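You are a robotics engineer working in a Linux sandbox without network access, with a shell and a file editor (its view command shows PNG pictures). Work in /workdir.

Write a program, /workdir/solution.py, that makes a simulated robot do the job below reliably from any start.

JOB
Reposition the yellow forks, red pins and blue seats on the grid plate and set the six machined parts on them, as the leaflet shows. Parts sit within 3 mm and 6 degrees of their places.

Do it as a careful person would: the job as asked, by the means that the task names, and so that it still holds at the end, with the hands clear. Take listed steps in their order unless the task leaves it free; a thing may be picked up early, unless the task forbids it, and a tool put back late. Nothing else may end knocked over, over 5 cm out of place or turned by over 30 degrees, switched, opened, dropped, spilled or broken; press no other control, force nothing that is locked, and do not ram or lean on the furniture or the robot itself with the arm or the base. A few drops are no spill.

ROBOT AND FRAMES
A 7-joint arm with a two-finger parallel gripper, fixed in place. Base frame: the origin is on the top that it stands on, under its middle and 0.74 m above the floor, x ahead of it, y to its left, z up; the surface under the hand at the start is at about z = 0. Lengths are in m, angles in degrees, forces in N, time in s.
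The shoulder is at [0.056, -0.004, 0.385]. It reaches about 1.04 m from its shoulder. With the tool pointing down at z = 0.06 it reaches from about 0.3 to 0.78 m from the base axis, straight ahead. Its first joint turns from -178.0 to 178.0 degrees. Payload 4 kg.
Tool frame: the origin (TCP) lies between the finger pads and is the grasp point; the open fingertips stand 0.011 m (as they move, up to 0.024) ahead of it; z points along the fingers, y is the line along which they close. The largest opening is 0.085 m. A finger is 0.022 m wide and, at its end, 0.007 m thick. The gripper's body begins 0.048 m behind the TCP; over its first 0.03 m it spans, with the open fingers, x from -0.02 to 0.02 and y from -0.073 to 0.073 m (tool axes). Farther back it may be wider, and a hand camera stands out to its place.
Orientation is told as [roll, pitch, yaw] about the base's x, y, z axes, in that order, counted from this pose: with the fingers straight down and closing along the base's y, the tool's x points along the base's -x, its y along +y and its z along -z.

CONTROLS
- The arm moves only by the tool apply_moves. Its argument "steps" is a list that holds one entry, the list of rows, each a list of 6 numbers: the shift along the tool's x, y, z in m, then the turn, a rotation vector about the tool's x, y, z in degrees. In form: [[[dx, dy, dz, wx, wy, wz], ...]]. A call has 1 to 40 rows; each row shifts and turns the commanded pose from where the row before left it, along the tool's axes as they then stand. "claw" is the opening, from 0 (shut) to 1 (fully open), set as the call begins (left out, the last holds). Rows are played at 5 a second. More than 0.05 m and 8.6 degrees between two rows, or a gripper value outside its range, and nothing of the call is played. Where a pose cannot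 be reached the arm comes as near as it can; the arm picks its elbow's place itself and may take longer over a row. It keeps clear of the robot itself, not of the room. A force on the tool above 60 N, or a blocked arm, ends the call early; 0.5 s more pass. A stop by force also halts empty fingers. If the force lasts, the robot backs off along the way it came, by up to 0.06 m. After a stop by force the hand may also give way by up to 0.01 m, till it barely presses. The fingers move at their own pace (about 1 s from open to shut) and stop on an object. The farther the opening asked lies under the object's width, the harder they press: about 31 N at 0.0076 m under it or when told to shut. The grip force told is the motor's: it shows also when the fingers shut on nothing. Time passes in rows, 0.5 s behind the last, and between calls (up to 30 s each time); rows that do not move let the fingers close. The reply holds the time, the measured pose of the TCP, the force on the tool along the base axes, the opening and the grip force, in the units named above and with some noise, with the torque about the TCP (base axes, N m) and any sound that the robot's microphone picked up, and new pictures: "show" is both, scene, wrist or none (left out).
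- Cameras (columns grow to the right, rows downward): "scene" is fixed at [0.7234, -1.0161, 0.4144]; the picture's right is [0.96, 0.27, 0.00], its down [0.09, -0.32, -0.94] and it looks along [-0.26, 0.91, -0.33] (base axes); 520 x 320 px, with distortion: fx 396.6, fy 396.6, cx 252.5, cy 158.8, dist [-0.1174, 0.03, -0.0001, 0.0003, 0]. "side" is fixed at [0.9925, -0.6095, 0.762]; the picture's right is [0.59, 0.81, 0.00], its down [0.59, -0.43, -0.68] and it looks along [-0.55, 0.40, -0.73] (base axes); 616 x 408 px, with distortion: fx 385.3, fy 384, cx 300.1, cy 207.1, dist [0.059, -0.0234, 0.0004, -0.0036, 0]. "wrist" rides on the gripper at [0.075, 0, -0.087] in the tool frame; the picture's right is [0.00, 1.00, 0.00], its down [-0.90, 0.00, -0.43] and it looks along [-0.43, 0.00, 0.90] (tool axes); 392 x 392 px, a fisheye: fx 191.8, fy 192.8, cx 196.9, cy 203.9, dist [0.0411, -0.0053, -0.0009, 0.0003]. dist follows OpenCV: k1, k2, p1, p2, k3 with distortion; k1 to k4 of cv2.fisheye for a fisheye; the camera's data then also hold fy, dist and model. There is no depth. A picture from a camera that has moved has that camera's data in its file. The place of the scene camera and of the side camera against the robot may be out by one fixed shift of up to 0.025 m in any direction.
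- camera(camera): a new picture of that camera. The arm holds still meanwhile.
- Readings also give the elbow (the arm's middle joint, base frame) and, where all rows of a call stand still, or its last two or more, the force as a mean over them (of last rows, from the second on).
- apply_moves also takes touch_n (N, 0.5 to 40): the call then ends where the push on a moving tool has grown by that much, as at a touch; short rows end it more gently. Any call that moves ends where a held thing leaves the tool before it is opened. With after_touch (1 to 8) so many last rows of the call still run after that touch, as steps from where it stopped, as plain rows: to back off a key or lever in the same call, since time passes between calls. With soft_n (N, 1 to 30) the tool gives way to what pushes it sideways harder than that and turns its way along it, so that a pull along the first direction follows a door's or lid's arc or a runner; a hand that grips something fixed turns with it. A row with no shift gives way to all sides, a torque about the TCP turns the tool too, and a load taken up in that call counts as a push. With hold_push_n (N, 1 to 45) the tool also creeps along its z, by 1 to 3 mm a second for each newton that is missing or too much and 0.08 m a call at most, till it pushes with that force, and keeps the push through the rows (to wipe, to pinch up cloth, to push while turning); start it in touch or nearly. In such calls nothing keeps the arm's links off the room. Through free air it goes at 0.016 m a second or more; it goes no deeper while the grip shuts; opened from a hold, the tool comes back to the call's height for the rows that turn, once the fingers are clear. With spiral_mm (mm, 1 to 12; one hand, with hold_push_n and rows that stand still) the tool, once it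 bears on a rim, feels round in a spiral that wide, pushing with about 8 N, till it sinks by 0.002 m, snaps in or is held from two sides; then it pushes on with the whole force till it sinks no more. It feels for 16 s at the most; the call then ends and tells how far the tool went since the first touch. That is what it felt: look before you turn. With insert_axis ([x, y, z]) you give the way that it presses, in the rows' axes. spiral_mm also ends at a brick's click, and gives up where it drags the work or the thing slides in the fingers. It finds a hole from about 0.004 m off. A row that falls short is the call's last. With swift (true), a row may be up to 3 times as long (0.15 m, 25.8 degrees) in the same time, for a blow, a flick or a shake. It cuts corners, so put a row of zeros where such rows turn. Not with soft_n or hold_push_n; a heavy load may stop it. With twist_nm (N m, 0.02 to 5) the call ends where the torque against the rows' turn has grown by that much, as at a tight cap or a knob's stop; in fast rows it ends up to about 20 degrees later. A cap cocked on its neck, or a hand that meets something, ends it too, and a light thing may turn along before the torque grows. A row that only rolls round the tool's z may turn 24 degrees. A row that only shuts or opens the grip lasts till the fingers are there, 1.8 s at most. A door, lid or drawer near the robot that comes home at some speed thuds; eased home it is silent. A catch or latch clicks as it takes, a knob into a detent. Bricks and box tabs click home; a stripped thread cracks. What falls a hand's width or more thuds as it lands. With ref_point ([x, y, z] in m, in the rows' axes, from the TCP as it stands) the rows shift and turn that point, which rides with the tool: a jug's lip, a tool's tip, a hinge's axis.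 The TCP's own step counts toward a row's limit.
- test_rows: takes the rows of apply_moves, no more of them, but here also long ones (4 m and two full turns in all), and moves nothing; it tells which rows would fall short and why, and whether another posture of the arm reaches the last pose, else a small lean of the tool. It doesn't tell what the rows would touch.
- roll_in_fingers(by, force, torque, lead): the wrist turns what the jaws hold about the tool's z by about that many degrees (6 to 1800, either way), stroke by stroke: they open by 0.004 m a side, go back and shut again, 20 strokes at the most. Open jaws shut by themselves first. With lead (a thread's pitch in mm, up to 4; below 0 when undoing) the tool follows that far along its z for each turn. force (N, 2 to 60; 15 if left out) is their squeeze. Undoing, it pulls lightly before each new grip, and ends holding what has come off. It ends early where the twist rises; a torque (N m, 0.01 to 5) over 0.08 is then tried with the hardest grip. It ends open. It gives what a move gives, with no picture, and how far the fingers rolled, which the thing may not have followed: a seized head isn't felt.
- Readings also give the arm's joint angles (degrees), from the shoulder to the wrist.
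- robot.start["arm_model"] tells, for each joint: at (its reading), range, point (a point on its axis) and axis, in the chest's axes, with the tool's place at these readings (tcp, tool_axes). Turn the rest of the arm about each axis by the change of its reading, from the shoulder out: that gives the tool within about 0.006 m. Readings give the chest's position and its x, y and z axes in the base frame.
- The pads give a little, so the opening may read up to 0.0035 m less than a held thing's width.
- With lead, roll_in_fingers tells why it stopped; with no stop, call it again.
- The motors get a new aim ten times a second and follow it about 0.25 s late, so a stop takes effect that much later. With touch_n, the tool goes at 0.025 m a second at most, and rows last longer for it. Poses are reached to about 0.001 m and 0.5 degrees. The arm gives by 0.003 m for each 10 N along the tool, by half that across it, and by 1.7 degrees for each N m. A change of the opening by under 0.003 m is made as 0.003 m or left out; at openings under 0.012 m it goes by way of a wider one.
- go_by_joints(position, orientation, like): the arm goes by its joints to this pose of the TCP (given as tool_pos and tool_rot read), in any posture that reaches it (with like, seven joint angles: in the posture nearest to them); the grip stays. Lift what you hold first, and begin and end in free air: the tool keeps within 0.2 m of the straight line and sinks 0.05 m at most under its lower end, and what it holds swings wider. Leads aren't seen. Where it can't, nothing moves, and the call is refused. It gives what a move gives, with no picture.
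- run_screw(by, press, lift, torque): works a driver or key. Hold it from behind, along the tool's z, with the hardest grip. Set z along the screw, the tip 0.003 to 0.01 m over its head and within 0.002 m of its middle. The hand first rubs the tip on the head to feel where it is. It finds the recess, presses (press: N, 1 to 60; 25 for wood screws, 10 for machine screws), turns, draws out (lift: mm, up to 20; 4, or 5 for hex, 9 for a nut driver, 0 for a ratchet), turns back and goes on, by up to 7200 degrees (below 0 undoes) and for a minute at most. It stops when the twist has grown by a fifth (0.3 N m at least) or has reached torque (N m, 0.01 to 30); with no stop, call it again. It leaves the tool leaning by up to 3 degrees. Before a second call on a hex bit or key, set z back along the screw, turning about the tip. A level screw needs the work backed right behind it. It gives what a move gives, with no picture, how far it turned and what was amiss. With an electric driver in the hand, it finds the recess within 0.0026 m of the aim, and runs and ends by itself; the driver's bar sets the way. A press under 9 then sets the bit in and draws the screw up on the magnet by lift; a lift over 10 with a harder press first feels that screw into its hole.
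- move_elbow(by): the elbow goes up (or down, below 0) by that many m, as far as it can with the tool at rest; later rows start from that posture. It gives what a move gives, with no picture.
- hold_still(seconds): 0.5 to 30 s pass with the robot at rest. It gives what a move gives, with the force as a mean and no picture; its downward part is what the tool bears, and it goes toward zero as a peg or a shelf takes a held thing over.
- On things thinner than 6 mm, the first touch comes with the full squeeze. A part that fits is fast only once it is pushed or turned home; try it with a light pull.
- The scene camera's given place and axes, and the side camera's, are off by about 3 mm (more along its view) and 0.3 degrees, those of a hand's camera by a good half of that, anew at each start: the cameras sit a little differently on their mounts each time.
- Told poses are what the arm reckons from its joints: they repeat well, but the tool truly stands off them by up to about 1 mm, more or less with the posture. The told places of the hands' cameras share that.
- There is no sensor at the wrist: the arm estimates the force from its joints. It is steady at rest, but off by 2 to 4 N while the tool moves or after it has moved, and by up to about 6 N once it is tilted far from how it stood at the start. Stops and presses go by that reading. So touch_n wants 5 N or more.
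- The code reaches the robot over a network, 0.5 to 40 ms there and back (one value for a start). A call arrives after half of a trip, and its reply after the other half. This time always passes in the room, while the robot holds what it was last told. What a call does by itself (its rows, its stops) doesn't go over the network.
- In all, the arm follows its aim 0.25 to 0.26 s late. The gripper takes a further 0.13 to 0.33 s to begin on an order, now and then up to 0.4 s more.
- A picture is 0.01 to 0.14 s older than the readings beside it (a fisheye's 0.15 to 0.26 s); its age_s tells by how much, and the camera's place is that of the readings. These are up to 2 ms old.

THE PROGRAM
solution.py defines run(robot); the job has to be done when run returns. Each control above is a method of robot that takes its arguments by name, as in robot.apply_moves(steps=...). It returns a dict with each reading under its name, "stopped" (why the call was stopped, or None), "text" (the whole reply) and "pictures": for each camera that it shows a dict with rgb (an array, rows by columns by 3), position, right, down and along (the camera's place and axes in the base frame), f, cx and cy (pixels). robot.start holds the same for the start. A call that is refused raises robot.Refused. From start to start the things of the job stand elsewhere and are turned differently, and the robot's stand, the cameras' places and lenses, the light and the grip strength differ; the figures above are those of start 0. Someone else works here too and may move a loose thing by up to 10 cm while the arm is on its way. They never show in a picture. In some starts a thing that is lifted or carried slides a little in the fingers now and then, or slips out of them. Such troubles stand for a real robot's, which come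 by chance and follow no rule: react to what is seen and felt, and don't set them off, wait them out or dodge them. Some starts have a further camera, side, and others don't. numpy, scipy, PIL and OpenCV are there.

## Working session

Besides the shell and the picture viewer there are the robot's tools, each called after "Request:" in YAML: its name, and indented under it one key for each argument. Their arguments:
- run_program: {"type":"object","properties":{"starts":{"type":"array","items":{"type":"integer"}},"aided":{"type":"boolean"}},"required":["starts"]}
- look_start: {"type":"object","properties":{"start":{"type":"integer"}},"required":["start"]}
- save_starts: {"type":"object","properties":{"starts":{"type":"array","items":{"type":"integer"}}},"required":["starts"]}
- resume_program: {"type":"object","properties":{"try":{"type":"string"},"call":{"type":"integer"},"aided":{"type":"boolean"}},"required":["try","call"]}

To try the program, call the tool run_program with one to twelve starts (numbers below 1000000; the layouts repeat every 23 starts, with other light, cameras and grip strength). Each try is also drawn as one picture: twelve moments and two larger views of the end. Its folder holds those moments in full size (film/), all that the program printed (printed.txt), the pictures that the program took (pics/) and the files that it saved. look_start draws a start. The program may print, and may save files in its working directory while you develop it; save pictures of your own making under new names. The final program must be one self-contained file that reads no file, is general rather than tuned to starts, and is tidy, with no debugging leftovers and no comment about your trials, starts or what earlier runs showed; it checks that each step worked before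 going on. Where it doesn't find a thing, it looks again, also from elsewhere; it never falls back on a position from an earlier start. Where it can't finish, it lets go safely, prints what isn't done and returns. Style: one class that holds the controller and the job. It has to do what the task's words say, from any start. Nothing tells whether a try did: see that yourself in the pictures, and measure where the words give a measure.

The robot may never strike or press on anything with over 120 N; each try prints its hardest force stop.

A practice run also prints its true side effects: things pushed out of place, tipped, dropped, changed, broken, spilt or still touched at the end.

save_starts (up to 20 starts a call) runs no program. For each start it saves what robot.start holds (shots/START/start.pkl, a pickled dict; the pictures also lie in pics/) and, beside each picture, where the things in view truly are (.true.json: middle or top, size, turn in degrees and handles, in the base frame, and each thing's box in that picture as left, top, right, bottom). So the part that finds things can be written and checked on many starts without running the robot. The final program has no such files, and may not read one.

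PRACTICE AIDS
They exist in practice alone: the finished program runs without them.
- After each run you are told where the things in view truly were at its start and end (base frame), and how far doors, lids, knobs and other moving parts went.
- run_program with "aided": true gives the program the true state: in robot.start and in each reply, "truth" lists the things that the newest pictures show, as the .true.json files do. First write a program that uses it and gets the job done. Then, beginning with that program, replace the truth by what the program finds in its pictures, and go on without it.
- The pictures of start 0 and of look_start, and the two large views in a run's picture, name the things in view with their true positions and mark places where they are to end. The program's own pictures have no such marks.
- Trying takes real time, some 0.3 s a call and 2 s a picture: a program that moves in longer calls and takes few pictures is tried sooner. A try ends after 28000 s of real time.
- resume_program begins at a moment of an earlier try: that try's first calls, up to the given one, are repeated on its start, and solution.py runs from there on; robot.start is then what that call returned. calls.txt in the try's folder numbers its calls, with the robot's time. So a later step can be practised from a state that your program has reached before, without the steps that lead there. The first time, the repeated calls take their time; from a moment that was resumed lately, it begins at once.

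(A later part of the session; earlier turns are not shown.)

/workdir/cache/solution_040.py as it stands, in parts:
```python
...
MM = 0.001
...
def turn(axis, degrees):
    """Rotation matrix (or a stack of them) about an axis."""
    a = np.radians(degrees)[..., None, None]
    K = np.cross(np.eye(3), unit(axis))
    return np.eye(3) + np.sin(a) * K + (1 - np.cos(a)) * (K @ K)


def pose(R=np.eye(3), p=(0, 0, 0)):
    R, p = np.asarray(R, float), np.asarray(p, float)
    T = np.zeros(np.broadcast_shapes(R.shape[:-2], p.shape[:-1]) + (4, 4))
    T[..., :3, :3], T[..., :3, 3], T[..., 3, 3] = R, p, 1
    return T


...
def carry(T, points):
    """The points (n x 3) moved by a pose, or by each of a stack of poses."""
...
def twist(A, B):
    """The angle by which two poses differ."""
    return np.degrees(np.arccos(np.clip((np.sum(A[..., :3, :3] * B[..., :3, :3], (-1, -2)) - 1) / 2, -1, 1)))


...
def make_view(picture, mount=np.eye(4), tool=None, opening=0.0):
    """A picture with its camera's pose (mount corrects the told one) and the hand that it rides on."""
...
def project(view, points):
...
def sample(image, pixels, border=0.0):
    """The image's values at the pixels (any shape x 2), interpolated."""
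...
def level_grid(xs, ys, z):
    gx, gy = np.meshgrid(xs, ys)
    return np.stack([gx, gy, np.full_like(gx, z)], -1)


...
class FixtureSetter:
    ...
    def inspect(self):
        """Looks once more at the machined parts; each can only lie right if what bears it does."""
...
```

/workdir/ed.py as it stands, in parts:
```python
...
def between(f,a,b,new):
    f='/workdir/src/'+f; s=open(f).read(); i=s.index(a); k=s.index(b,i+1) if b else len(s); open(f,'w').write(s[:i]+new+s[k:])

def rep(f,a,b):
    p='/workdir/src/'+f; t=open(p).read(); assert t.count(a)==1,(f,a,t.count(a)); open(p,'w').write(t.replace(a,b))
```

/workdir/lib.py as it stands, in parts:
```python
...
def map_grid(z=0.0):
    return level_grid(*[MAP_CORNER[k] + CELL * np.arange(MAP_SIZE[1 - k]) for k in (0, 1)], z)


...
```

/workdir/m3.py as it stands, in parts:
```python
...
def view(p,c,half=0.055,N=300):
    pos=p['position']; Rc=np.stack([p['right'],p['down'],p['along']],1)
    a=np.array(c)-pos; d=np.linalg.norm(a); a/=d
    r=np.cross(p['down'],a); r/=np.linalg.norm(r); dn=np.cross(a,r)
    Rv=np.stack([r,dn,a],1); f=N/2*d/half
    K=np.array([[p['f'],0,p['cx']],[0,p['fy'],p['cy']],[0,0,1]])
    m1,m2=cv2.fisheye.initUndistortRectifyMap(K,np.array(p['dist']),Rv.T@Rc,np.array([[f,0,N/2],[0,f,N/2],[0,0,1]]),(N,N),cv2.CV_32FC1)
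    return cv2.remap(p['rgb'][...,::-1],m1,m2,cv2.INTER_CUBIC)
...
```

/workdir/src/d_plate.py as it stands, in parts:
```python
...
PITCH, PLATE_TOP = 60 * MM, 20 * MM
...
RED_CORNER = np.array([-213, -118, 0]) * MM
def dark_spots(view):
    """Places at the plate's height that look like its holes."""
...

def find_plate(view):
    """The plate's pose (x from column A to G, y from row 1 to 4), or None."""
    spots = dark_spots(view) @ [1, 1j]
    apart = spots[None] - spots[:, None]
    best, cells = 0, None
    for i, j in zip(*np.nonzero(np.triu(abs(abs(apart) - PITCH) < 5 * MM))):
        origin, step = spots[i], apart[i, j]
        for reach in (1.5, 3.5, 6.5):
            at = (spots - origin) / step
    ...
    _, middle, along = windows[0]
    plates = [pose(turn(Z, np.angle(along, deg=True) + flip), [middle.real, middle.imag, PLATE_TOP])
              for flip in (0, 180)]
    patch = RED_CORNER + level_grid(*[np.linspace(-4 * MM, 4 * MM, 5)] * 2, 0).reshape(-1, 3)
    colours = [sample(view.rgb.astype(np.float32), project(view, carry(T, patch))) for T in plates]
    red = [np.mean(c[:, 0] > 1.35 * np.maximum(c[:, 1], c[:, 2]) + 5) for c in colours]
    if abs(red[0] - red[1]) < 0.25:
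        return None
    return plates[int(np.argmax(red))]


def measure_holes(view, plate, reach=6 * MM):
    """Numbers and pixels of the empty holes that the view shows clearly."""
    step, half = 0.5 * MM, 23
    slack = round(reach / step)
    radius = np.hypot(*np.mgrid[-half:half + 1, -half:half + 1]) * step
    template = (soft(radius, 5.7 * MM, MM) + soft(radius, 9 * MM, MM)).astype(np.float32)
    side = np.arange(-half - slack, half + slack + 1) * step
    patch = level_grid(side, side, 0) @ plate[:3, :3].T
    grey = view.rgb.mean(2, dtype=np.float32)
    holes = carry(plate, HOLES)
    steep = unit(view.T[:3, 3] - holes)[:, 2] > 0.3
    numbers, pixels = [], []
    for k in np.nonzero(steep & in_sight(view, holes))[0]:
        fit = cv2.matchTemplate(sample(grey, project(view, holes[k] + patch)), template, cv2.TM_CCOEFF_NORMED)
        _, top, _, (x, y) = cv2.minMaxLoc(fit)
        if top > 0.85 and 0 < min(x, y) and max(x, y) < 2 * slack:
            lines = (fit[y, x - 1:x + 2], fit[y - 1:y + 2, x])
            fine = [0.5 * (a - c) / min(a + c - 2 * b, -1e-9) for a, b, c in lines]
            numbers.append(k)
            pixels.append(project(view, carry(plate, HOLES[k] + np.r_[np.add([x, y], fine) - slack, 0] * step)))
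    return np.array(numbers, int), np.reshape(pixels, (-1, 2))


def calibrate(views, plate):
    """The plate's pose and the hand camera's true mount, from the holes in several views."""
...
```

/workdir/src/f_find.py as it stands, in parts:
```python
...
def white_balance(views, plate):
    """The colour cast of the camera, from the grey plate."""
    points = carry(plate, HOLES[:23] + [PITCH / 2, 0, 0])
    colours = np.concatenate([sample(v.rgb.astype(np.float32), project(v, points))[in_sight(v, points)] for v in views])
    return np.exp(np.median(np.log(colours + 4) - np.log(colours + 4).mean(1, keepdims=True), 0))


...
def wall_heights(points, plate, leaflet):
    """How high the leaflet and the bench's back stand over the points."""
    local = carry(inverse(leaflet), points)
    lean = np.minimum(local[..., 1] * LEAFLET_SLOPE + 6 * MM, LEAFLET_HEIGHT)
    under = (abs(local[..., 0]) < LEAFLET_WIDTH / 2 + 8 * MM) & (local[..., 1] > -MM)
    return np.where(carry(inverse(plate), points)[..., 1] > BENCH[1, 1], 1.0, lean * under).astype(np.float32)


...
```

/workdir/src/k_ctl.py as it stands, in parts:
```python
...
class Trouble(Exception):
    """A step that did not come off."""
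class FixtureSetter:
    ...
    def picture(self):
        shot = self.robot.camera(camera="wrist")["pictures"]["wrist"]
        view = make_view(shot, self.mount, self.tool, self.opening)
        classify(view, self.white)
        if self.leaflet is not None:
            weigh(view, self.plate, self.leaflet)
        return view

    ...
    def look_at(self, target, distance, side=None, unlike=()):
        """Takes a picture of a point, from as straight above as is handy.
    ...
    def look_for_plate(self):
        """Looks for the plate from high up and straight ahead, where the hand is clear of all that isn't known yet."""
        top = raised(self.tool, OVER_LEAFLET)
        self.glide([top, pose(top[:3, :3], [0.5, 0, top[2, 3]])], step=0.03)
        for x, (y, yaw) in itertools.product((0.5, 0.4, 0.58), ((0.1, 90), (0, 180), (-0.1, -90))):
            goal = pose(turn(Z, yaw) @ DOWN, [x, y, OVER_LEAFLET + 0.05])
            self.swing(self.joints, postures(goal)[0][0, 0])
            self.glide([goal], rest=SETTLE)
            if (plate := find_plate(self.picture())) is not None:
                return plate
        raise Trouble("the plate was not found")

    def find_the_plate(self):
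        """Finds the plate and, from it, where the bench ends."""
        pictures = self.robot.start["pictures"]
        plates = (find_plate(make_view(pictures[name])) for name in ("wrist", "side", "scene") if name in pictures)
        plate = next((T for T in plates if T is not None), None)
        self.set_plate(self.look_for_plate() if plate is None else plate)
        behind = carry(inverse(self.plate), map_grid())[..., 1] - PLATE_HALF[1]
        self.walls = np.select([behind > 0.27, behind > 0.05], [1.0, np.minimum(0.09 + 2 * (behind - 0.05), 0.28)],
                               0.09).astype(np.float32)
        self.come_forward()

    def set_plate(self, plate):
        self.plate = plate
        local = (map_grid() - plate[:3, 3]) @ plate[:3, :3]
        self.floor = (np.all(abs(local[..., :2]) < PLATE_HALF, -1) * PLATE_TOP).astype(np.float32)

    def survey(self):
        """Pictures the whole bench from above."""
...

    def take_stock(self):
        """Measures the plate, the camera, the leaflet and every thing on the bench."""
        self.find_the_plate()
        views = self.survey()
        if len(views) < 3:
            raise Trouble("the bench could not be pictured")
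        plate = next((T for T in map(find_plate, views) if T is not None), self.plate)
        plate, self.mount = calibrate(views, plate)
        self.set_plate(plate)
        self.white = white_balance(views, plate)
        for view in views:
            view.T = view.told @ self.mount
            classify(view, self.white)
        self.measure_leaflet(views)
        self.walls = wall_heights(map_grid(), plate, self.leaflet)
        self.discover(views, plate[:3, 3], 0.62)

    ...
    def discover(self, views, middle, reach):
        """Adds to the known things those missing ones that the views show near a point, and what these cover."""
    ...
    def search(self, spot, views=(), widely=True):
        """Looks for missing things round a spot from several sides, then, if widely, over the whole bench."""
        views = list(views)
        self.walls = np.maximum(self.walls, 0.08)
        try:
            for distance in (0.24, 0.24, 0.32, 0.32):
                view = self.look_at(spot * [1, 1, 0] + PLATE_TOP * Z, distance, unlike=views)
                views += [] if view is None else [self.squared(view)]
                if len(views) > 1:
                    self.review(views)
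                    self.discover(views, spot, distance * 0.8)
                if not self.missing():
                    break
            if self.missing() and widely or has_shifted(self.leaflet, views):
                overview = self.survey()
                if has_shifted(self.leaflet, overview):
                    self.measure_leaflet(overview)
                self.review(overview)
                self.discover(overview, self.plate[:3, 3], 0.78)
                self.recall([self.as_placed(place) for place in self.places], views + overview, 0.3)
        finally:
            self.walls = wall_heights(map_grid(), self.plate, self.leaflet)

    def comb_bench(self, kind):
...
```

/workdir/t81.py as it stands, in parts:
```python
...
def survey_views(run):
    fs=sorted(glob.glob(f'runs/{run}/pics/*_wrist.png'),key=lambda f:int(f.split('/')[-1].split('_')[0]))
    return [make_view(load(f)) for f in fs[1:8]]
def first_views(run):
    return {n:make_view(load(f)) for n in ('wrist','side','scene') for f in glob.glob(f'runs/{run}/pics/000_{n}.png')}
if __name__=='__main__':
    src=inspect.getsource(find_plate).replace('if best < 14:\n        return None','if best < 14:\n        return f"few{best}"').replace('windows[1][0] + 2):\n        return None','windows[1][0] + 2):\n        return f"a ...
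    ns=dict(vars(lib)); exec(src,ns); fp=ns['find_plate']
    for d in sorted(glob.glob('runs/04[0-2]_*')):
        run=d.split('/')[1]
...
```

View /workdir/v/a.png

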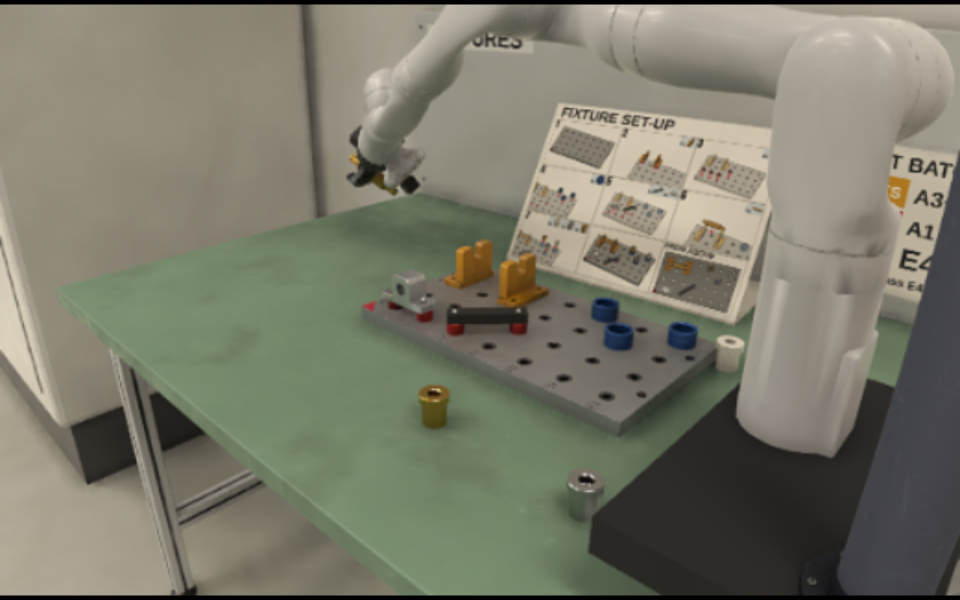

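```bash
cd /workdir && export OMP_NUM_THREADS=1 OPENBLAS_NUM_THREADS=1 && rm -rf cache/src_ctx10 && cp -r src cache/src_ctx10 && cat ed.py && python3 - <<'E'
import re
p='src/d_plate.py'; s=open(p).read()
a=s.index('def find_plate(view):'); b=s.index('def measure_holes')
new='''def hole_lattice(spots):
    """The lattice with the holes' pitch that most of the spots lie on: their count, its origin and its step."""
    apart = spots[None] - spots[:, None]
    best = 0, 0, PITCH
    for i, j in zip(*np.nonzero(np.triu(abs(abs(apart) - PITCH) < 5 * MM))):
        origin, step = spots[i], apart[i, j]
        for reach in (1.5, 3.5, 6.5):
            at = (spots - origin) / step
            near = (abs(at - np.round(at)) < 0.1) & (abs(at) < reach)
            if near.sum() < 4:
                break
            design = np.stack([np.ones(near.sum()), np.round(at[near])], 1)
            origin, step = np.linalg.lstsq(design, spots[near], rcond=None)[0]
        if near.sum() > best[0] and abs(abs(step) - PITCH) < 5 * MM:
            best = near.sum(), origin, step
    return best


def redness(view, plate):
    """How much of the plate's marked corner is red in the view."""
    patch = RED_CORNER + level_grid(*[np.linspace(-4 * MM, 4 * MM, 5)] * 2, 0).reshape(-1, 3)
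    colours = sample(view.rgb.astype(np.float32), project(view, carry(plate, patch)))
    return np.mean(colours[:, 0] > 1.35 * colours[:, 1:].max(1) + 5)


def find_plate(views):
    """The plate's pose (x from column A to G, y from row 1 to 4) if the views together leave no doubt, else None."""
    spots = [dark_spots(view) @ [1, 1j] for view in views]
    count, origin, step = max(map(hole_lattice, spots), key=lambda lattice: lattice[0], default=[0] * 3)
    if count < 14:
        return None
    at = (np.concatenate(spots) - origin) / step
    cells = np.round(at[abs(at - np.round(at)) < 0.1])
    windows = []
    for way, a, b in itertools.product((1, 1j), range(-6, 1), range(-3, 1)):
        c = cells / way
        inside = (c.real > a - 0.5) & (c.real < a + 6.5) & (c.imag > b - 0.5) & (c.imag < b + 3.5)
        windows.append((inside.sum(), origin + step * way * complex(a + 3, b + 1.5), step * way))
    windows.sort(key=lambda w: -w[0])
    if windows[0][0] < max(14, windows[1][0] + 2):
        return None
    _, middle, along = windows[0]
    plates = [pose(turn(Z, np.angle(along, deg=True) + flip), [middle.real, middle.imag, PLATE_TOP])
              for flip in (0, 180)]
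    red = [sum(redness(view, T) for view in views) for T in plates]
    return plates[int(np.argmax(red))] if abs(red[0] - red[1]) >= 0.25 else None


'''
open(p,'w').write(s[:a]+new+s[b:])
p='src/k_ctl.py'; s=open(p).read()
s=s.replace('find_plate(self.picture())','find_plate([self.picture()])').replace('find_plate(make_view(pictures[name]))','find_plate([make_view(pictures[name])])')
open(p,'w').write(s)
E
python3 build.py && cat > t82.py <<'E'
from t81 import *
import importlib.util
sp=importlib.util.spec_from_file_location('old','cache/solution_040.py'); old=importlib.util.module_from_spec(sp); sp.loader.exec_module(old)
src=inspect.getsource(find_plate).replace("    return plates[int","    print(' votes',windows[0][0],windows[1][0],'red',np.round(red,1),end=' ')\n    return plates[int")
ns=dict(vars(lib)); exec(src,ns); fp=ns['find_plate']
for d in sorted(glob.glob('runs/029_*')+glob.glob('runs/03[05]_*')+glob.glob('runs/04[0-2]_*')):
    run=d.split('/')[1]
    vs=survey_views(run)
    if len(vs)<7: continue
    same=[]
    for v in first_views(run).values():
        a,b=old.find_plate(v),find_plate([v])
        same.append('=' if (a is None and b is None) or (a is not None and b is not None and np.allclose(a,b)) else ('+' if a is None else '-' if b is None else '!'))
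    print(run.ljust(16),''.join(same),end='')
    T=fp(vs)
    if T is None: print('NONE'); continue
    P,M=calibrate(vs,T)
    print('off',np.round((P-T)[:2,3]*1000,1),round(float(twist(P,T)),2),'holes',sum(len(measure_holes(v,T,10*MM)[0]) for v in vs))
E
time python3 t82.py
```

```text
def sub(f,a,b):
    f='/workdir/src/'+f; s=open(f).read(); assert s.count(a)==1,(f,s.count(a),a); open(f,'w').write(s.replace(a,b))
def between(f,a,b,new):
    f='/workdir/src/'+f; s=open(f).read(); i=s.index(a); k=s.index(b,i+1) if b else len(s); open(f,'w').write(s[:i]+new+s[k:])

def rep(f,a,b):
    p='/workdir/src/'+f; t=open(p).read(); assert t.count(a)==1,(f,a,t.count(a)); open(p,'w').write(t.replace(a,b))
029_start1012    === votes 166 144 red [0. 5.] off [-1.8 -0.6] 0.06 holes 149
029_start1013    === votes 101 89 red [0.  4.4] off [ 3.4 -1.4] 0.3 holes 107
029_start1014    === votes 133 119 red [0.  3.7] off [-0.2 -1.9] 0.09 holes 122
029_start1015    === votes 129 115 red [3.8 0. ] off [-1.   0.6] 0.05 holes 115
029_start1016    === votes 133 118 red [3.9 0. ] off [1.  0.7] 0.04 holes 111
029_start1017    === votes 152 137 red [0.  4.7] off [1.2 0.1] 0.24 holes 139
029_start1018    === votes 98 91 red [0.  5.7] off [-3.1 -2. ] 0.27 holes 99
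029_start1019    === votes 144 129 red [0. 5.] off [-0.8  0.2] 0.02 holes 117
029_start1020    === votes 62 57 red [0.  2.8] off [-1.  -1.5] 0.11 holes 129
029_start1021    === votes 65 58 red [3.4 0. ] off [1.8 3.3] 0.09 holes 108
029_start1022    === votes 124 112 red [3.8 0. ] off [-1.2 -0.6] 0.15 holes 108
029_start1023    === votes 126 112 red [0.  4.9] off [0.8 1.3] 0.1 holes 109
030_start1024    === votes 131 117 red [0.  3.6] off [ 1.7 -0.3] 0.13 holes 123
030_start1025    === votes 71 64 red [3.6 0. ] off [1.2 2.4] 0.17 holes 113
030_start1026    === votes 86 78 red [4.5 0. ] off [2.6 0.4] 0.52 holes 105
030_start1027    === votes 131 121 red [6. 0.] off [1.5 0.3] 0.66 holes 110
030_start1028    === votes 112 104 red [4.4 0. ] off [ 1.7 -1. ] 0.09 holes 98
030_start1029    === votes 91 80 red [4.4 0. ] off [-0.1 -1.5] 0.1 holes 122
030_start1030    === votes 131 115 red [4.3 0. ] off [ 0.4 -3.3] 0.43 holes 155
030_start1031    === votes 126 111 red [5. 0.] off [-2.  0.] 0.05 holes 112
030_start1032    === votes 141 126 red [3.6 0. ] off [0.6 2.2] 0.28 holes 136
030_start1033    +== votes 122 110 red [3.2 0. ] off [ 2.2 -1.1] 0.28 holes 115
030_start1034    === votes 109 103 red [3.5 0. ] off [-2.8  0.7] 0.12 holes 118
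035_start1035    === votes 156 136 red [0.1 4.6] off [-2.  -0.3] 0.31 holes 148
035_start1036    === votes 132 126 red [0.  4.1] off [-0.2 -0.6] 0.21 holes 117
035_start1037    === votes 135 120 red [4. 0.] off [1.7 0. ] 0.1 holes 116
035_start1038    === votes 126 108 red [0.  5.4] off [0.9 1.2] 0.33 holes 112
035_start1040    === votes 131 119 red [0. 4.] off [ 1.1 -0.1] 0.32 holes 124
035_start1041    === votes 133 119 red [0. 4.] off [-0.9 -0.4] 0.2 holes 118
035_start1042    === votes 114 99 red [0.  4.1] off [ 2.  -0.3] 0.09 holes 115
035_start1043    === votes 150 134 red [0.  3.2] off [-0.4  0.9] 0.11 holes 136
035_start1044    === votes 118 105 red [0.  3.8] off [-1.5  0.9] 0.02 holes 104
035_start1045    === votes 126 115 red [4.8 0. ] off [1.  1.4] 0.07 holes 108
035_start1046    === votes 71 65 red [3.7 0. ] off [3.9 1.4] 0.01 holes 104
040_start1047    === votes 139 126 red [3.8 0. ] off [1.1 0.5] 0.26 holes 126
040_start1048    === votes 137 119 red [5. 0.] off [0.5 2. ] 0.27 holes 127
040_start1049    === votes 75 71 red [0.  3.2] off [ 3.9 -1.1] 0.16 holes 103
040_start1050    === votes 103 93 red [0. 5.] off [-2.5 -1.1] 0.1 holes 114
040_start1051    === votes 119 108 red [0.  3.6] off [ 1.4 -0.7] 0.15 holes 98
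040_start1052    === votes 142 128 red [0.  4.8] off [-0.2 -1.1] 0.08 holes 123
040_start1053    === votes 124 106 red [5. 0.] off [-1.1  2.3] 0.51 holes 107
040_start1054    === votes 124 111 red [4. 0.] off [-1.4 -1.3] 0.19 holes 111
040_start1055    === votes 131 118 red [4.7 0. ] off [-1.5 -1.7] 0.08 holes 128
040_start2028    === votes 83 76 red [4.8 0. ] off [3.1 1.2] 0.13 holes 118
040_start2336    === votes 136 118 red [0. 5.] off [0.2 0.9] 0.09 holes 127
040_start2344    === votes 125 111 red [0. 5.] off [-0.1  1.1] 0.18 holes 113
041_start1056    === votes 109 97 red [0.  4.4] off [ 2.2 -1.1] 0.18 holes 120
041_start1057    === votes 134 118 red [4.4 0. ] off [-1.6 -0.8] 0.08 holes 122
041_start137904  === votes 120 106 red [0. 5.] off [-1. -2.] 0.07 holes 146
041_start250337  === votes 144 128 red [5. 0.] off [-0.3  0.6] 0.16 holes 124
041_start361580  === votes 122 106 red [4.6 0. ] off [ 1.6 -0. ] 0.5 holes 128
041_start472093  === votes 157 134 red [3.8 0. ] off [2.1 1.9] 0.22 holes 155
041_start48211   === votes 144 126 red [5.6 0. ] off [-0.  -0.8] 0.25 holes 122
041_start583446  === votes 153 136 red [5. 0.] off [ 1.  -0.2] 0.1 holes 138
041_start694719  === votes 133 119 red [0.  4.5] off [0.1 0.2] 0.02 holes 119
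041_start705262  === votes 132 116 red [0.  3.8] off [-0.8 -1.6] 0.19 holes 120
041_start816875  === votes 152 139 red [6.4 0. ] off [-1.4 -0.3] 0.02 holes 132
041_start927138  === votes 92 85 red [3.2 0. ] off [1.4 1.5] 0.04 holes 124
042_start115002  === votes 107 95 red [0.  4.7] off [ 3.4 -1.3] 0.1 holes 120
042_start138006  === votes 79 72 red [5.7 0. ] off [-1.8 -2.9] 0.08 holes 97
042_start161009  === votes 118 107 red [0. 5.] off [-3.2  0.7] 0.27 holes 107
042_start184010  === votes 49 45 red [0.  3.3] off [4.1 1.7] 0.01 holes 107
042_start207011  === votes 128 117 red [4.8 0. ] off [-0.1  0.5] 0.4 holes 113
042_start460000  === votes 159 139 red [5. 0.] off [-0.1 -0.8] 0.38 holes 148
042_start483001  -== votes 110 99 red [0.  5.2] off [3.3 0.3] 0.07 holes 97
042_start506006  === votes 120 107 red [0.  5.8] off [ 0.7 -0.4] 0.32 holes 98
042_start529009  === votes 129 117 red [6. 0.] off [-1.  0.] 0.16 holes 105
042_start552010  === votes 97 88 red [4.6 0. ] off [2.  1.1] 0.09 holes 108
042_start69000   === votes 164 143 red [5. 0.] off [-1.7  1.1] 0.19 holes 146
042_start92001   === votes 141 133 red [0.  4.8] off [ 0.8 -0.4] 0.2 holes 116
real	1m48.351s
user	1m37.732s
sys	0m13.493s
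```

```bash
cd /workdir && export OMP_NUM_THREADS=1 OPENBLAS_NUM_THREADS=1 && python3 - <<'E'
from ed import *
rep('d_plate.py','''    cells = np.round(at[abs(at - np.round(at)) < 0.1])
''','''    at = at[abs(at - np.round(at)) < (0.1 if len(views) == 1 else 0.16)]
    cells = np.round(at)
    origin += step * np.mean(at - cells)
''')
between('k_ctl.py','    def take_stock(self):','        self.white = white_balance','''    def measure_plate(self, views):
        """Measures the plate and the camera's mount in the views; while these leave a doubt, it adds more."""
        for spot in (RED_CORNER, -RED_CORNER, 0 * Z) * 2:
            if (plate := find_plate(views)) is not None:
                plate, self.mount = calibrate(views, plate)
                return self.set_plate(plate)
            view = self.look_at(carry(self.plate, spot * 0.7), 0.3, unlike=views)
            views += [] if view is None else [view]
        raise Trouble("the plate could not be measured")

    def take_stock(self):
        """Measures the plate, the camera, the leaflet and every thing on the bench."""
        self.find_the_plate()
        views = self.survey()
        self.measure_plate(views)
''')
rep('k_ctl.py','self.white = white_balance(views, plate)','self.white = white_balance(views, self.plate)')
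rep('k_ctl.py','''        self.walls = wall_heights(map_grid(), plate, self.leaflet)
        self.discover(views, plate[:3, 3], 0.62)''','''        self.walls = wall_heights(map_grid(), self.plate, self.leaflet)
        self.discover(views, self.plate[:3, 3], 0.62)''')
E
python3 build.py && sed -n '/def measure_plate/,/def measure_leaflet/p' src/k_ctl.py && python3 t82.py > /tmp/t82.txt; python3 - <<'E'
import re,numpy as np
L=open('/tmp/t82.txt').read().splitlines()
print(len(L),[l for l in L if 'NONE' in l or not re.search(r' =+ votes',l)])
m=[(int(a)-int(b),int(a)) for a,b in (re.search(r'votes (\d+) (\d+)',l).groups() for l in L)]
print(sorted(m)[:8])
o=[np.hypot(*map(float,re.search(r'off \[(.*?)\]',l).group(1).split())) for l in L]; print(np.round(sorted(o)[-5:],1))
print(min(int(l.split()[-1]) for l in L))
E
cat x_dbg.py; sed -n 1,200p src/f_find.py
```

```text
    def measure_plate(self, views):
        """Measures the plate and the camera's mount in the views; while these leave a doubt, it adds more."""
        for spot in (RED_CORNER, -RED_CORNER, 0 * Z) * 2:
            if (plate := find_plate(views)) is not None:
                plate, self.mount = calibrate(views, plate)
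                return self.set_plate(plate)
            view = self.look_at(carry(self.plate, spot * 0.7), 0.3, unlike=views)
            views += [] if view is None else [view]
        raise Trouble("the plate could not be measured")

    def take_stock(self):
        """Measures the plate, the camera, the leaflet and every thing on the bench."""
        self.find_the_plate()
        views = self.survey()
        self.measure_plate(views)
        self.white = white_balance(views, self.plate)
        for view in views:
            view.T = view.told @ self.mount
            classify(view, self.white)
        self.measure_leaflet(views)
        self.walls = wall_heights(map_grid(), self.plate, self.leaflet)
        self.discover(views, self.plate[:3, 3], 0.62)

    def measure_leaflet(self, views):
70 ['029_start1012    !!! votes 170 150 red [0. 5.] off [-0.7 -0.5] 0.06 holes 148', '029_start1014    =!= votes 135 121 red [0.  4.2] off [-0.6  0. ] 0.09 holes 122', '029_start1015    ==! votes 134 119 red [3.7 0. ] off [-0.6  0.6] 0.05 holes 115', '029_start1016    !!! votes 135 121 red [3.8 0. ] off [ 0.3 -0.1] 0.04 holes 112', '029_start1017    !!! votes 155 138 red [0.  4.7] off [0.1 0.3] 0.24 holes 139', '029_start1018    =!! votes 124 109 red [0.  5.9] off [-1.4 -1. ] 0.27 holes 98', '029_start1019    ==! votes 149 131 red [0. 5.] off [-0.4  0.4] 0.02 holes 117', '029_start1020    =!! votes 135 125 red [0.  2.6] off [ 0.3 -0.1] 0.11 holes 132', '029_start1021    !!= votes 123 110 red [4. 0.] off [1.  0.6] 0.09 holes 108', '029_start1022    !!! votes 127 114 red [3.9 0. ] off [-0.4 -0.1] 0.15 holes 108', '030_start1024    !!! votes 142 128 red [0.  3.6] off [ 0.7 -0.8] 0.13 holes 123', '030_start1025    =!= votes 107 97 red [3.6 0. ] off [1.4 0.5] 0.17 holes 113', '030_start1026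    =!= votes 128 117 red [4.6 0. ] off [0.2 0.2] 0.52 holes 105', '030_start1027    !!! votes 142 128 red [6. 0.] off [0.8 0.5] 0.66 holes 110', '030_start1028    !!= votes 124 114 red [4.2 0. ] off [ 0.7 -0.3] 0.08 holes 98', '030_start1029    =!= votes 147 130 red [4.4 0. ] off [-0.5 -0.3] 0.1 holes 122', '030_start1030    !!! votes 164 146 red [4.6 0. ] off [ 0.5 -1. ] 0.43 holes 155', '030_start1031    !=! votes 129 112 red [5. 0.] off [-0.8  0.3] 0.05 holes 112', '030_start1032    !!! votes 152 137 red [3.8 0. ] off [0.9 0.4] 0.28 holes 137', '030_start1033    +!= votes 130 118 red [3.2 0. ] off [ 0.2 -0.6] 0.28 holes 114', '030_start1034    !== votes 137 126 red [3.9 0. ] off [-0.8 -0.4] 0.12 holes 118', '035_start1035    !!! votes 162 143 red [0.  4.2] off [-0.1 -0.5] 0.31 holes 148', '035_start1036    =!= votes 140 133 red [0.  4.2] off [ 0.5 -0.5] 0.21 holes 117', '035_start1037    =!! votes 135 121 red [4. 0.] off [ 0.6 -0.5] 0.1 holes 116', '035_start1038    !!= votes 131 113 red [0.  5.5] off [0.5 0.9] 0.33 holes 112', '035_start1040    !!= votes 149 133 red [0. 4.] off [0.1 0.3] 0.31 holes 124', '035_start1041    !== votes 137 122 red [0. 4.] off [-0.3 -0.6] 0.2 holes 118', '035_start1042    !!! votes 140 120 red [0.  4.2] off [ 1.1 -0.7] 0.09 holes 115', '035_start1043    =!! votes 153 137 red [0.  3.2] off [0.2 0.7] 0.11 holes 136', '035_start1044    =!= votes 129 117 red [0.  3.8] off [0.  0.6] 0.02 holes 104', '035_start1045    !!! votes 127 117 red [4.6 0. ] off [ 0.4 -0.4] 0.07 holes 108', '035_start1046    !=! votes 130 120 red [3.9 0. ] off [1.5 0.3] 0.01 holes 104', '040_start1047    !!= votes 147 132 red [3.6 0. ] off [ 0.5 -0.5] 0.26 holes 126', '040_start1048    !!! votes 140 123 red [5. 0.] off [0.4 0.1] 0.27 holes 127', '040_start1049    !!= votes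 125 115 red [0.  3.4] off [ 1.5 -0.7] 0.16 holes 103', '040_start1050    ==! votes 141 128 red [0.  5.9] off [-0.4 -0.3] 0.1 holes 114', '040_start1051    =!! votes 124 114 red [0.  3.6] off [ 0.6 -0.5] 0.15 holes 98', '040_start1052    !!= votes 144 129 red [0.  4.8] off [-0.2 -0.4] 0.08 holes 123', '040_start1053    !!= votes 129 111 red [4.8 0. ] off [-0.5  0.9] 0.51 holes 107', '040_start1054    !!! votes 128 116 red [4. 0.] off [-0.6 -0.3] 0.19 holes 111', '040_start1055    =!! votes 144 127 red [5. 0.] off [-0.1 -0.5] 0.08 holes 128', '040_start2028    =!! votes 127 114 red [4.4 0. ] off [ 1.1 -0.3] 0.13 holes 121', '040_start2336    =!! votes 138 120 red [0. 5.] off [0.6 0.2] 0.09 holes 127', '040_start2344    =!= votes 128 113 red [0. 5.] off [-0.2  0.5] 0.18 holes 113', '041_start1056    !!! votes 130 119 red [0.  4.4] off [ 0.2 -1. ] 0.18 holes 120', '041_start1057    !!= votes 142 126 red [4.6 0. ] off [-0.6 -1. ] 0.08 holes 122', '041_start137904  !!= votes 164 150 red [0.  4.6] off [ 0.5 -0.4] 0.07 holes 146', '041_start250337  =!= votes 144 128 red [5. 0.] off [-0.2  0.2] 0.16 holes 124', '041_start361580  !!= votes 143 127 red [4.2 0. ] off [0.3 0. ] 0.5 holes 128', '041_start472093  !!= votes 169 142 red [4.6 0. ] off [0.5 0.3] 0.22 holes 155', '041_start48211   =!! votes 149 131 red [5.5 0. ] off [-0.9 -0.7] 0.25 holes 122', '041_start583446  !!! votes 153 136 red [5. 0.] off [0.1 0.4] 0.1 holes 138', '041_start694719  =!= votes 137 124 red [0.  4.4] off [-0.5 -0.3] 0.02 holes 119', '041_start705262  !=! votes 135 122 red [0.  3.9] off [-0.2 -1.3] 0.18 holes 119', '041_start816875  =!= votes 153 139 red [6.4 0. ] off [-0.3  0.4] 0.02 holes 132', '041_start927138  !!! votes 146 131 red [3.2 0. ] off [1.5 1.3] 0.04 holes 124', '042_start115002  !!= votes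 132 119 red [0.  4.8] off [ 1.4 -1.2] 0.1 holes 120', '042_start138006  !!! votes 120 107 red [5.4 0. ] off [-0.3 -1.1] 0.08 holes 96', '042_start161009  =!! votes 130 114 red [0. 5.] off [-1.5  0.3] 0.27 holes 107', '042_start184010  =!! votes 115 106 red [0.  3.3] off [ 1.6 -0.1] 0.01 holes 108', '042_start207011  =!! votes 134 123 red [4.8 0. ] off [0.  0.2] 0.4 holes 113', '042_start460000  !!! votes 163 144 red [5. 0.] off [-0.3  0.1] 0.38 holes 148', '042_start483001  -!= votes 127 117 red [0.  5.3] off [ 1.8 -0.1] 0.07 holes 97', '042_start506006  =!! votes 128 113 red [0.  5.8] off [0.2 0.2] 0.32 holes 98', '042_start529009  !!= votes 132 120 red [6. 0.] off [-0.5  0.3] 0.16 holes 105', '042_start552010  !!= votes 127 117 red [3.9 0. ] off [ 0.7 -0.5] 0.09 holes 109', '042_start69000   !!= votes 170 150 red [5. 0.] off [-0.3  0.4] 0.19 holes 146', '042_start92001   =!! votes 145 140 red [0.  4.8] off [ 0.6 -0.3] 0.2 holes 117']
[(5, 145), (7, 140), (9, 115), (10, 107), (10, 124), (10, 124), (10, 125), (10, 127)]
[1.7 1.7 1.8 1.8 2. ]
96
def run(robot):
    import pickle,time,traceback,sys
    np.set_printoptions(precision=1,suppress=True,linewidth=200)
    LOG=[]; JL=[]; out=open('dbg.txt','w'); ST={}; DROP=0; SIDE=0; RNG=np.random.default_rng(int(abs(robot.start['tool_pos'][0])*1e4)+1)
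    class Proxy:
        Refused=robot.Refused; start=robot.start; n=0
        def __getattr__(s,k):
            def f(**a):
                Proxy.n+=1
                if DROP and k=='apply_moves' and j.held is not None and ST.get('drop') is not None:
                    rows=a['steps'][0]; ST['drop']-=len(rows)
                    if ST['drop']<=0:
                        cut=len(rows)+ST['drop']; ST['drop']=None
                        if cut>0: Proxy.n+=1; robot.apply_moves(**dict(a,steps=[rows[:cut]]))
                        r=robot.apply_moves(steps=[[[0.0]*6]],claw=min(1,j.opening/0.085+0.12)); r=robot.apply_moves(steps=[[[0.0]*6]],claw=0.0); Proxy.n+=1
                        say('DROPPED',j.held.kind,np.array(r['tool_pos'])*1e3); return dict(r,stopped='the held thing left the tool')
                try: r=getattr(robot,k)(**a)
                except robot.Refused as e: say('REFUSED',k,str(e)[:30],j.joints,np.array(a.get('like',0))); raise
                if r.get('stopped') and 'as was asked' not in str(r['stopped']): say('STOP',k,str(r['stopped'])[:90])
                if 'short' in r.get('text',''): say('SHORT',r['text'][:200].replace('\n',' '))
                if 'sound' in r.get('text',''): say('SOUND',[l for l in r['text'].split('\n') if 'sound' in l])
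                if k=='go_by_joints' and abs(np.array(r['joint angles'])-a['like']).max()>8: say('POSTURE',np.array(r['joint angles']),np.array(a['like']))
                if 'joint angles' in r: JL.append((Proxy.n,k,a,r['joint angles'],r['tool_pos'],r['tool_rot'],r.get('stopped'),r.get('force')))
                if r.get('truth'): ST['truth']=r['truth']
                return r
            return f
    def say(*a): print('[%d t%.0f]'%(Proxy.n,j.reading['time_s']),*a,file=out,flush=True)
    def terr(kind,shape,T):
        c=carry(T,shape.middle); tt=[t for t in ST.get('truth',[]) if 'centre' in t and kind.split()[-1] in t['name']]
        if not tt: return ''
        t=min(tt,key=lambda t:np.linalg.norm(c-t['centre'])); return 'err %s tilt %.0f/%s'%((c-t['centre'])*1e3,angle_between(T[:3,2],Z),t.get('tilt'))
    def slim(view): return {a:b for a,b in vars(view).items() if a not in('maps','image','evidence','usable','level')}
    def keep(tag,kind,T,view,**k): LOG.append(dict(tag=tag,n=Proxy.n,kind=kind,T=T,view=slim(view),truth=ST.get('truth'),**k))
    class J(FixtureSetter):
        def picture(s):
            v=FixtureSetter.picture(s); keep('pic',None,None,v,things=[(t.kind,t.T) for t in s.things]); return v
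        def confirm(s,thing,view,*a,**k):
            T0=thing.T; f=s.refit(thing,[view],anew=not s.is_placed(thing)); keep('confirm',thing.kind,T0,view,others=[(t.kind,t.T) for t in s.things if t is not thing])
            say('confirm',thing.kind,'q %.2f moved %.1f %.1f'%(f.quality,np.linalg.norm(carry(f.T,thing.shape.middle)-carry(T0,thing.shape.middle))*1e3,twist(f.T,T0)),terr(thing.kind,thing.shape,f.T),'PLACED'*s.is_placed(f),'lead %.2f'%f.lead if f.lead<1 else '')
            return FixtureSetter.confirm(s,thing,view,*a,**k)
        def pick(s,thing,move):
            say('PICK',thing.kind,thing.T[:3,3]*1e3,'tilt %.0f w %.0f open %d ->'%(angle_between(move.pick[:3,2],-Z),move.width*1e3,move.opening*1e3),getattr(move.place,'holes','bench'),'tilt %.0f'%angle_between((move.goal@move.hold)[:3,2],-Z))
            ST['drop']=None; FixtureSetter.pick(s,thing,move)
            if DROP and RNG.random()<DROP: ST['drop']=int(RNG.integers(1,11))
        def measure_grasp(s,view,trust):
            g=s.grasp; keep('grasp',s.held.kind,s.tool@g,view,picked=s.picked,gripped=s.gripped); FixtureSetter.measure_grasp(s,view,trust); m=s.held.shape.middle
            say('grasp w %.1f'%(s.opening*1e3),(carry(s.grasp,m)-carry(g,m))*1e3,np.degrees(rotation_vector(s.grasp[:3,:3]@g[:3,:3].T)),terr(s.held.kind,s.held.shape,s.tool@s.grasp))
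        def push_home(s,home,depth):
            t=s.reading['time_s']; r=FixtureSetter.push_home(s,home,depth)
            say('push',r,'%.1fs'%(s.reading['time_s']-t),(s.tool-home)[:3,3]*1e3,'F',np.array(s.reading['force'])); return r
        def lower(s,goal):
            t=s.held; FixtureSetter.lower(s,goal); say('lowered',goal[:3,3]*1e3,(s.tool@pose(p=BACK_OFF*Z)-goal)[:3,3]*1e3)
        def search(s,*a,**k):
            say('SEARCH',s.missing()); FixtureSetter.search(s,*a,**k); say('searched; missing',s.missing())
        def recover(s,*a,**k):
            say('RECOVER',s.held and s.held.kind,s.opening); return FixtureSetter.recover(s,*a,**k)
        def drag(s,thing):
            say('DRAG',thing.kind,thing.T[:3,3]*1e3); FixtureSetter.drag(s,thing); say('dragged')
        def take_stock(s):
            FixtureSetter.take_stock(s)
            if SIDE and RNG.random()<SIDE:
                for _ in range(3):
                    bar=[t for t in s.things if t.kind=='tie bar'][0]
                    if abs(bar.T[2,1])>0.9: break
                    say('HARNESS lays the bar on its side')
                    try: s.recover() if s.held else s.bring(bar,[Record(on_plate=None,T=shifted(T,spot)) for spot in free_spots(s.room([bar]),s.plate,3) for T in bar.shape.ways[1].T[::2]])
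                    except Trouble as e: say('harness',e)
        def forget(s,thing):
            say('forget',thing.kind,thing.T[:3,3]*1e3); return FixtureSetter.forget(s,thing)
    import builtins; globals()['print']=lambda *a,**k:(builtins.print(*a,**k),k or builtins.print('***',*a,file=out,flush=True))
    j=J(Proxy()); t0=time.time(); ONLY=0
    if ONLY: j.steps=j.steps[:ONLY]; j.inspect=lambda:None
    try: j.do_job()
    except Exception: traceback.print_exc(file=sys.stdout)
    say('END real %.0f cpu %.0f'%(time.time()-t0,time.process_time()))
    if j.plate is not None:
        pickle.dump(dict(log=LOG,joints=JL,plate=j.plate,leaflet=j.leaflet,white=j.white,mount=j.mount,things=[(t.kind,t.T) for t in j.things]),open('log.pkl','wb'))
# ---------------------------------------------------------------- finding things

COUNTS = {"fork": 2, "shaft": 1, "seat": 3, "pin": 4, "brass bush": 1, "tie bar": 1, "nylon bush": 1,
          "pillow block": 1, "steel bush": 1}
ROUND = ("pin", "seat", "brass bush", "steel bush", "nylon bush")
# The usual ways to lie and those that a thing can be left in, as roll and pitch.
LYING = {"fork": [(roll, 0) for roll in (0, 8, -8, -56, -66, -90, 56, 66, 113)] + [(0, 90), (0, -90)],
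         "pin": [(0, 0), (90, 0)], "seat": [(0, 0), (43, 0), (90, 0), (180, 0)], "shaft": [(0, 0)],
         "pillow block": [(0, 0), (90, 0), (180, 0), (0, 125)], "tie bar": [(0, 0), (90, 0), (0, 90)],
         **{bush: [(0, 0), (84, 0), (180, 0)] for bush in ROUND[2:]}}
STABLE = {"fork": [(-90, 0), (113, 0)], "pin": [(90, 0)], "seat": [(90, 0)], "shaft": [(0, 0)],
          "tie bar": [(0, 0), (0, 90)], "pillow block": [(0, 0), (90, 0)],
          **dict.fromkeys(ROUND[2:], [(0, 0), (84, 0)])}
PEGGED, SHANK, PERCH = ("fork", "pin", "seat"), 13 * MM, 16 * MM
MATES = [{"pin", "pillow block"}, {"pin", "tie bar"}] + [{"seat", bush} for bush in ROUND[2:]]
LEAFLET_WIDTH, LEAFLET_HEIGHT, LEAFLET_SLOPE = 0.42, 0.27, 2.0
BENCH = np.array([[-0.68, -0.41], [0.68, 0.40]])
BENCH_PARTS = [(0, 0), (0.35, 0.15), (0.3, -0.2), (0, -0.25), (-0.3, -0.2), (-0.35, 0.15), (-0.56, 0.26), (-0.56, 0),
               (-0.56, -0.26), (0.56, -0.26), (0.56, 0), (0.56, 0.26), (0.12, 0.05), (-0.12, 0.05)]


def make_thing(kind, shape, T, quality=0.0, merit=0.0):
    """A thing at a pose.  lead tells how sure it is which of its ends is which."""
    return Record(kind=kind, shape=shape, T=T, quality=quality, merit=merit, lead=1.0)


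def white_balance(views, plate):
    """The colour cast of the camera, from the grey plate."""
    points = carry(plate, HOLES[:23] + [PITCH / 2, 0, 0])
    colours = np.concatenate([sample(v.rgb.astype(np.float32), project(v, points))[in_sight(v, points)] for v in views])
    return np.exp(np.median(np.log(colours + 4) - np.log(colours + 4).mean(1, keepdims=True), 0))


def find_leaflet(views, plate):
    """The pose of the middle of the leaflet's foot: the line where the bench stops showing."""
    along = np.arange(-0.4, 0.4, 4 * MM)
    behind = np.arange(0.135, 0.32, MM)
    best, foot = -1, None
    for angle in np.arange(-21, 21.1, 0.75):
        frame = plate @ pose(turn(Z, angle), -PLATE_TOP * Z)
        grid = carry(frame, level_grid(along, behind, 0))
        bench = np.max([sample(v.maps["bench"] * v.usable, project(v, grid)) for v in views], 0)
        step = (bench[:-8] + bench[2:-6] - bench[6:-2] - bench[8:]) / 2
        fit = cv2.blur(step, (round(LEAFLET_WIDTH / (4 * MM)), 1), borderType=cv2.BORDER_CONSTANT)
        _, top, _, (i, j) = cv2.minMaxLoc(fit)
        if top > best:
            best, foot = top, frame @ pose(p=[along[i], behind[j + 4], 0])
    return foot if best > 0.3 else None


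def has_shifted(leaflet, views):
    """Whether the views show the bench where the leaflet's foot should hide it."""
    strip = carry(leaflet, level_grid(np.linspace(-0.45, 0.45, 40) * LEAFLET_WIDTH, np.array([12 * MM]), 0))
    return np.max([sample(v.maps["bench"] * v.usable, project(v, strip)) for v in views], 0, initial=0).mean() > 0.2


def wall_heights(points, plate, leaflet):
    """How high the leaflet and the bench's back stand over the points."""
    local = carry(inverse(leaflet), points)
    lean = np.minimum(local[..., 1] * LEAFLET_SLOPE + 6 * MM, LEAFLET_HEIGHT)
    under = (abs(local[..., 0]) < LEAFLET_WIDTH / 2 + 8 * MM) & (local[..., 1] > -MM)
    return np.where(carry(inverse(plate), points)[..., 1] > BENCH[1, 1], 1.0, lean * under).astype(np.float32)


def weigh(view, plate, leaflet):
    """Adds to the view, for each colour, what each pixel says for a thing being there and how much it counts."""
    view.plate, pixels = plate, np.mgrid[:view.rgb.shape[1], :view.rgb.shape[0]].T
    ground = on_level(view, pixels, 0)
    low, top = (carry(inverse(plate), p)[..., :2] for p in (ground, on_level(view, pixels, PLATE_TOP)))
    over = [np.all(abs(p) < PLATE_HALF + 4 * MM, -1) for p in (low, top)]
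    face = np.all(abs(top) < PLATE_HALF - 24 * MM, -1)
    hole = np.linalg.norm((top + HOLES[0, :2] + PITCH / 2) % PITCH - PITCH / 2, axis=-1) < 11 * MM
    bench = np.all((low > BENCH[0]) & (low < BENCH[1]), -1) & (wall_heights(ground, plate, leaflet) == 0)
    bench &= ~over[0] & ~over[1] & (stand_distance(ground) > 0.01)
    grey = view.image.mean(2)
    bare = face & ~hole & (view.usable * view.maps["metal"] > 0.5)
    filled = np.clip(np.where(bare, grey, local_mean(grey, bare, 10)), 0, 255).astype(np.uint8)
    usual = np.where(face, cv2.medianBlur(filled, 51), local_mean(grey, view.maps["bench"], 25))
    level = view.level = np.log((grey + 6) / (usual + 6))
    odd = np.where(face, soft(abs(level), 0.15, 0.15), 1) * view.maps["metal"]
    # Steel may be as grey as the plate, but it is never as even.
    slope = np.hypot(*np.gradient(cv2.GaussianBlur(np.log(grey + 12), (0, 0), 0.7)))
    plain = cv2.erode((view.maps["metal"] > 0.5).astype(np.uint8) & ~hole & face, np.ones((5, 5), np.uint8))
    rough = soft(cv2.GaussianBlur(np.minimum(slope, 0.15) * plain, (0, 0), 1.8), 0.04, 0.03) * view.maps["metal"]
    counts = view.usable * (bench + 0.6 * (face & ~hole))
    corner = np.linalg.norm(top - RED_CORNER[:2], axis=-1) < 22 * MM
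    says = {"red": (view.maps["red"], view.usable * ~corner), "blue": (view.maps["blue"], view.usable),
            "yellow": (view.maps["yellow"], view.usable), "brass": (view.maps["brass"], view.usable),
            "black": (odd * (1 - soft(level, -0.35, 0.3)), counts),
            "metal": (np.maximum(odd * soft(level, -0.6, 0.3), rough), counts)}
    view.evidence = {colour: np.dstack([share * weight, weight]).astype(np.float32)
                     for colour, (share, weight) in says.items()}


def colour_share(views, colour, points):
    """How much the views agree that the points have the colour."""
    total = np.zeros(points.shape[:-1] + (2,), np.float32) + [0.04, 0.2]
    for view in views:
        near = 0.1 / np.sum((points - view.T[:3, 3]) ** 2, -1, keepdims=True)
        total += sample(view.evidence[colour], project(view, points)) * np.minimum(near, 3)
    return total[..., 0] / total[..., 1]


def apart_from(views, things, colour):
    """Copies of the views in which those of the things that have the colour say nothing about it."""
    copies = []
    for view in views:
        free = np.ones(view.rgb.shape[:2] + (1,), np.uint8)
        for thing in (t for t in things if t.shape.colour == colour):
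            pixels = project(view, carry(thing.T, thing.shape.skin))
            cv2.fillConvexPoly(free, cv2.convexHull(np.round(pixels).astype(np.int32)), 0)
        copies.append(Record(**{**vars(view), "evidence": {colour: view.evidence[colour] * free}}))
    return copies


def colour_spots(views, colour, middle, reach):
    """Places within reach of a point where something of the colour seems to be."""
    xs, ys = (np.arange(m - reach, m + reach, 5 * MM) for m in middle[:2])
    share = np.max([colour_share(views, colour, level_grid(xs, ys, z)) for z in (0.012, 0.025, 0.038, 0.055)], 0)
    share = cv2.GaussianBlur(share, (0, 0), 1.2)
    peak = (share == cv2.dilate(share, np.ones((9, 9), np.uint8))) & (share > 0.3)
    return level_grid(xs, ys, 0)[peak][np.argsort(-share[peak])[:14]]


def up_in(kind, roll, pitch):
    """Which way is up in the frame of a thing that lies so, with all the ways that come to the same."""
    return symmetries(kind, 1)[:, :3, :3] @ (turn(Y, pitch) @ turn(X, roll))[2]


def leanings(kind):
    """Rolls and pitches, evenly spread, that come near to every way in which the thing could be propped up."""
    lies = list(LYING[kind])
    ups = np.concatenate([up_in(kind, *lie) for lie in lies])
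    for pitch, roll in itertools.product(sorted(range(-90, 91, 6), key=abs), range(0, 360, 6)):
        up = (turn(Y, pitch) @ turn(X, roll))[2]
        if angle_between(ups, up).min() > 19:
            lies.append((roll, pitch))
            ups = np.r_[ups, up_in(kind, roll, pitch)]
    return lies


def resting(kind, shape, lies):
    """The thing at the origin in each of these ways and at every heading, with points in it and round it."""
    ways = []
    for roll, pitch in lies:
        R = turn(Y, pitch) @ turn(X, roll)
        at = shape.skin @ R.T
        T = pose(R, -np.r_[(R @ shape.middle)[:2], at[:, 2].min()])
        at, inner = carry(T, shape.skin), carry(T, shape.inner)
        if shape.colour == "metal":
            inner = np.array([[*p[:2], at[np.hypot(*(at - p)[:, :2].T) < 6 * MM, 2].max() - MM] for p in inner])
        ring = np.c_[arc(0, 0, 1, 0, 360, 25)[:-1], np.zeros(24)]
        outer = at[np.argmax(at @ ring.T, 0)] + ring * 6 * MM
        level = roll % 180 == pitch == 0
        spins = pose(turn(Z, np.arange(0, 360 if kind == "fork" or not level else 1 if kind in ROUND else 180, 15)))
        usual = roll == pitch == 0 or kind == "fork" and pitch == 0 or kind in ("pin", "seat") and roll == 90
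        ways.append(Record(T=spins @ T, inner=carry(spins, inner), outer=carry(spins, outer),
                           upright=roll == pitch == 0, odd=0 if usual else 0.12))
    return ways


def guesses(kind, shape, views, spot, plate, propped, perched):
    """The likeliest poses of the thing near a spot, going by colour alone.  If perched, it may lie on other things."""
    cell, size = 3 * MM, 2 * np.linalg.norm(shape.skin - shape.middle, axis=1).max()
    slack = int(max(np.ptp(shape.skin, axis=0).max() * 0.3, 12 * MM) / cell)
    half = slack + int((size / 2 + 12 * MM) / cell)
    side = np.arange(-half, half + 1) * cell
    volume = np.stack([colour_share(views, shape.colour, level_grid(side, side, z * cell) + spot)
                       for z in range(int((size + PLATE_TOP + PERCH * perched) / cell) + 3)])
    strides = np.array([1, len(side), len(side) ** 2])
    shifts = level_grid(*[np.arange(-slack, slack + 1)] * 2, 0).reshape(-1, 3)
    local = abs(carry(inverse(plate), spot + shifts * cell)[:, :2]) - PLATE_HALF
    on_plate = local.max(1) < 0
    found = []
    for way in shape.leanings if propped else shape.ways:
        sunk = way.upright and kind in PEGGED
        for level in [0, PLATE_TOP] + [PLATE_TOP - SHANK] * sunk + [PLATE_TOP + PERCH] * perched:
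            places = shifts[on_plate if level else local.max(1) > -0.02 * (propped or kind == "fork")]
            if len(places):
                starts = (places + [half, half, 0]).astype(int) @ strides
                cells = (np.round((p + level * Z) / cell).astype(int) @ strides for p in (way.inner, way.outer))
                inner, outer = (volume.ravel()[starts[:, None, None] + c].mean(2) for c in cells)
                score = inner - 0.6 * outer - way.odd
                i, j = np.unravel_index(np.argmax(score), score.shape)
                found.append((score[i, j], shifted(way.T[j], spot + places[i] * cell + level * Z)))
    return sorted(found, key=lambda f: -f[0])


def best_views(views, point, count=3):
    """The views that show a point best."""
    seeing = [v for v in views if sample(v.usable, project(v, point[None]))[0] > 0.5]
    return sorted(seeing, key=lambda v: np.linalg.norm(v.T[:3, 3] - point) ** 2 / (v.T[2, 3] - point[2]))[:count]


def overlap(thing, other):
    """Whether one thing would be inside another that it doesn't fit into."""
    depth = depth_in(other.shape, carry(inverse(other.T) @ thing.T, thing.shape.skin)).max()
    return depth > 3 * MM and {thing.kind, other.kind} not in MATES or \
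        np.linalg.norm(carry(thing.T, thing.shape.middle) - carry(other.T, other.shape.middle)) < 15 * MM
```

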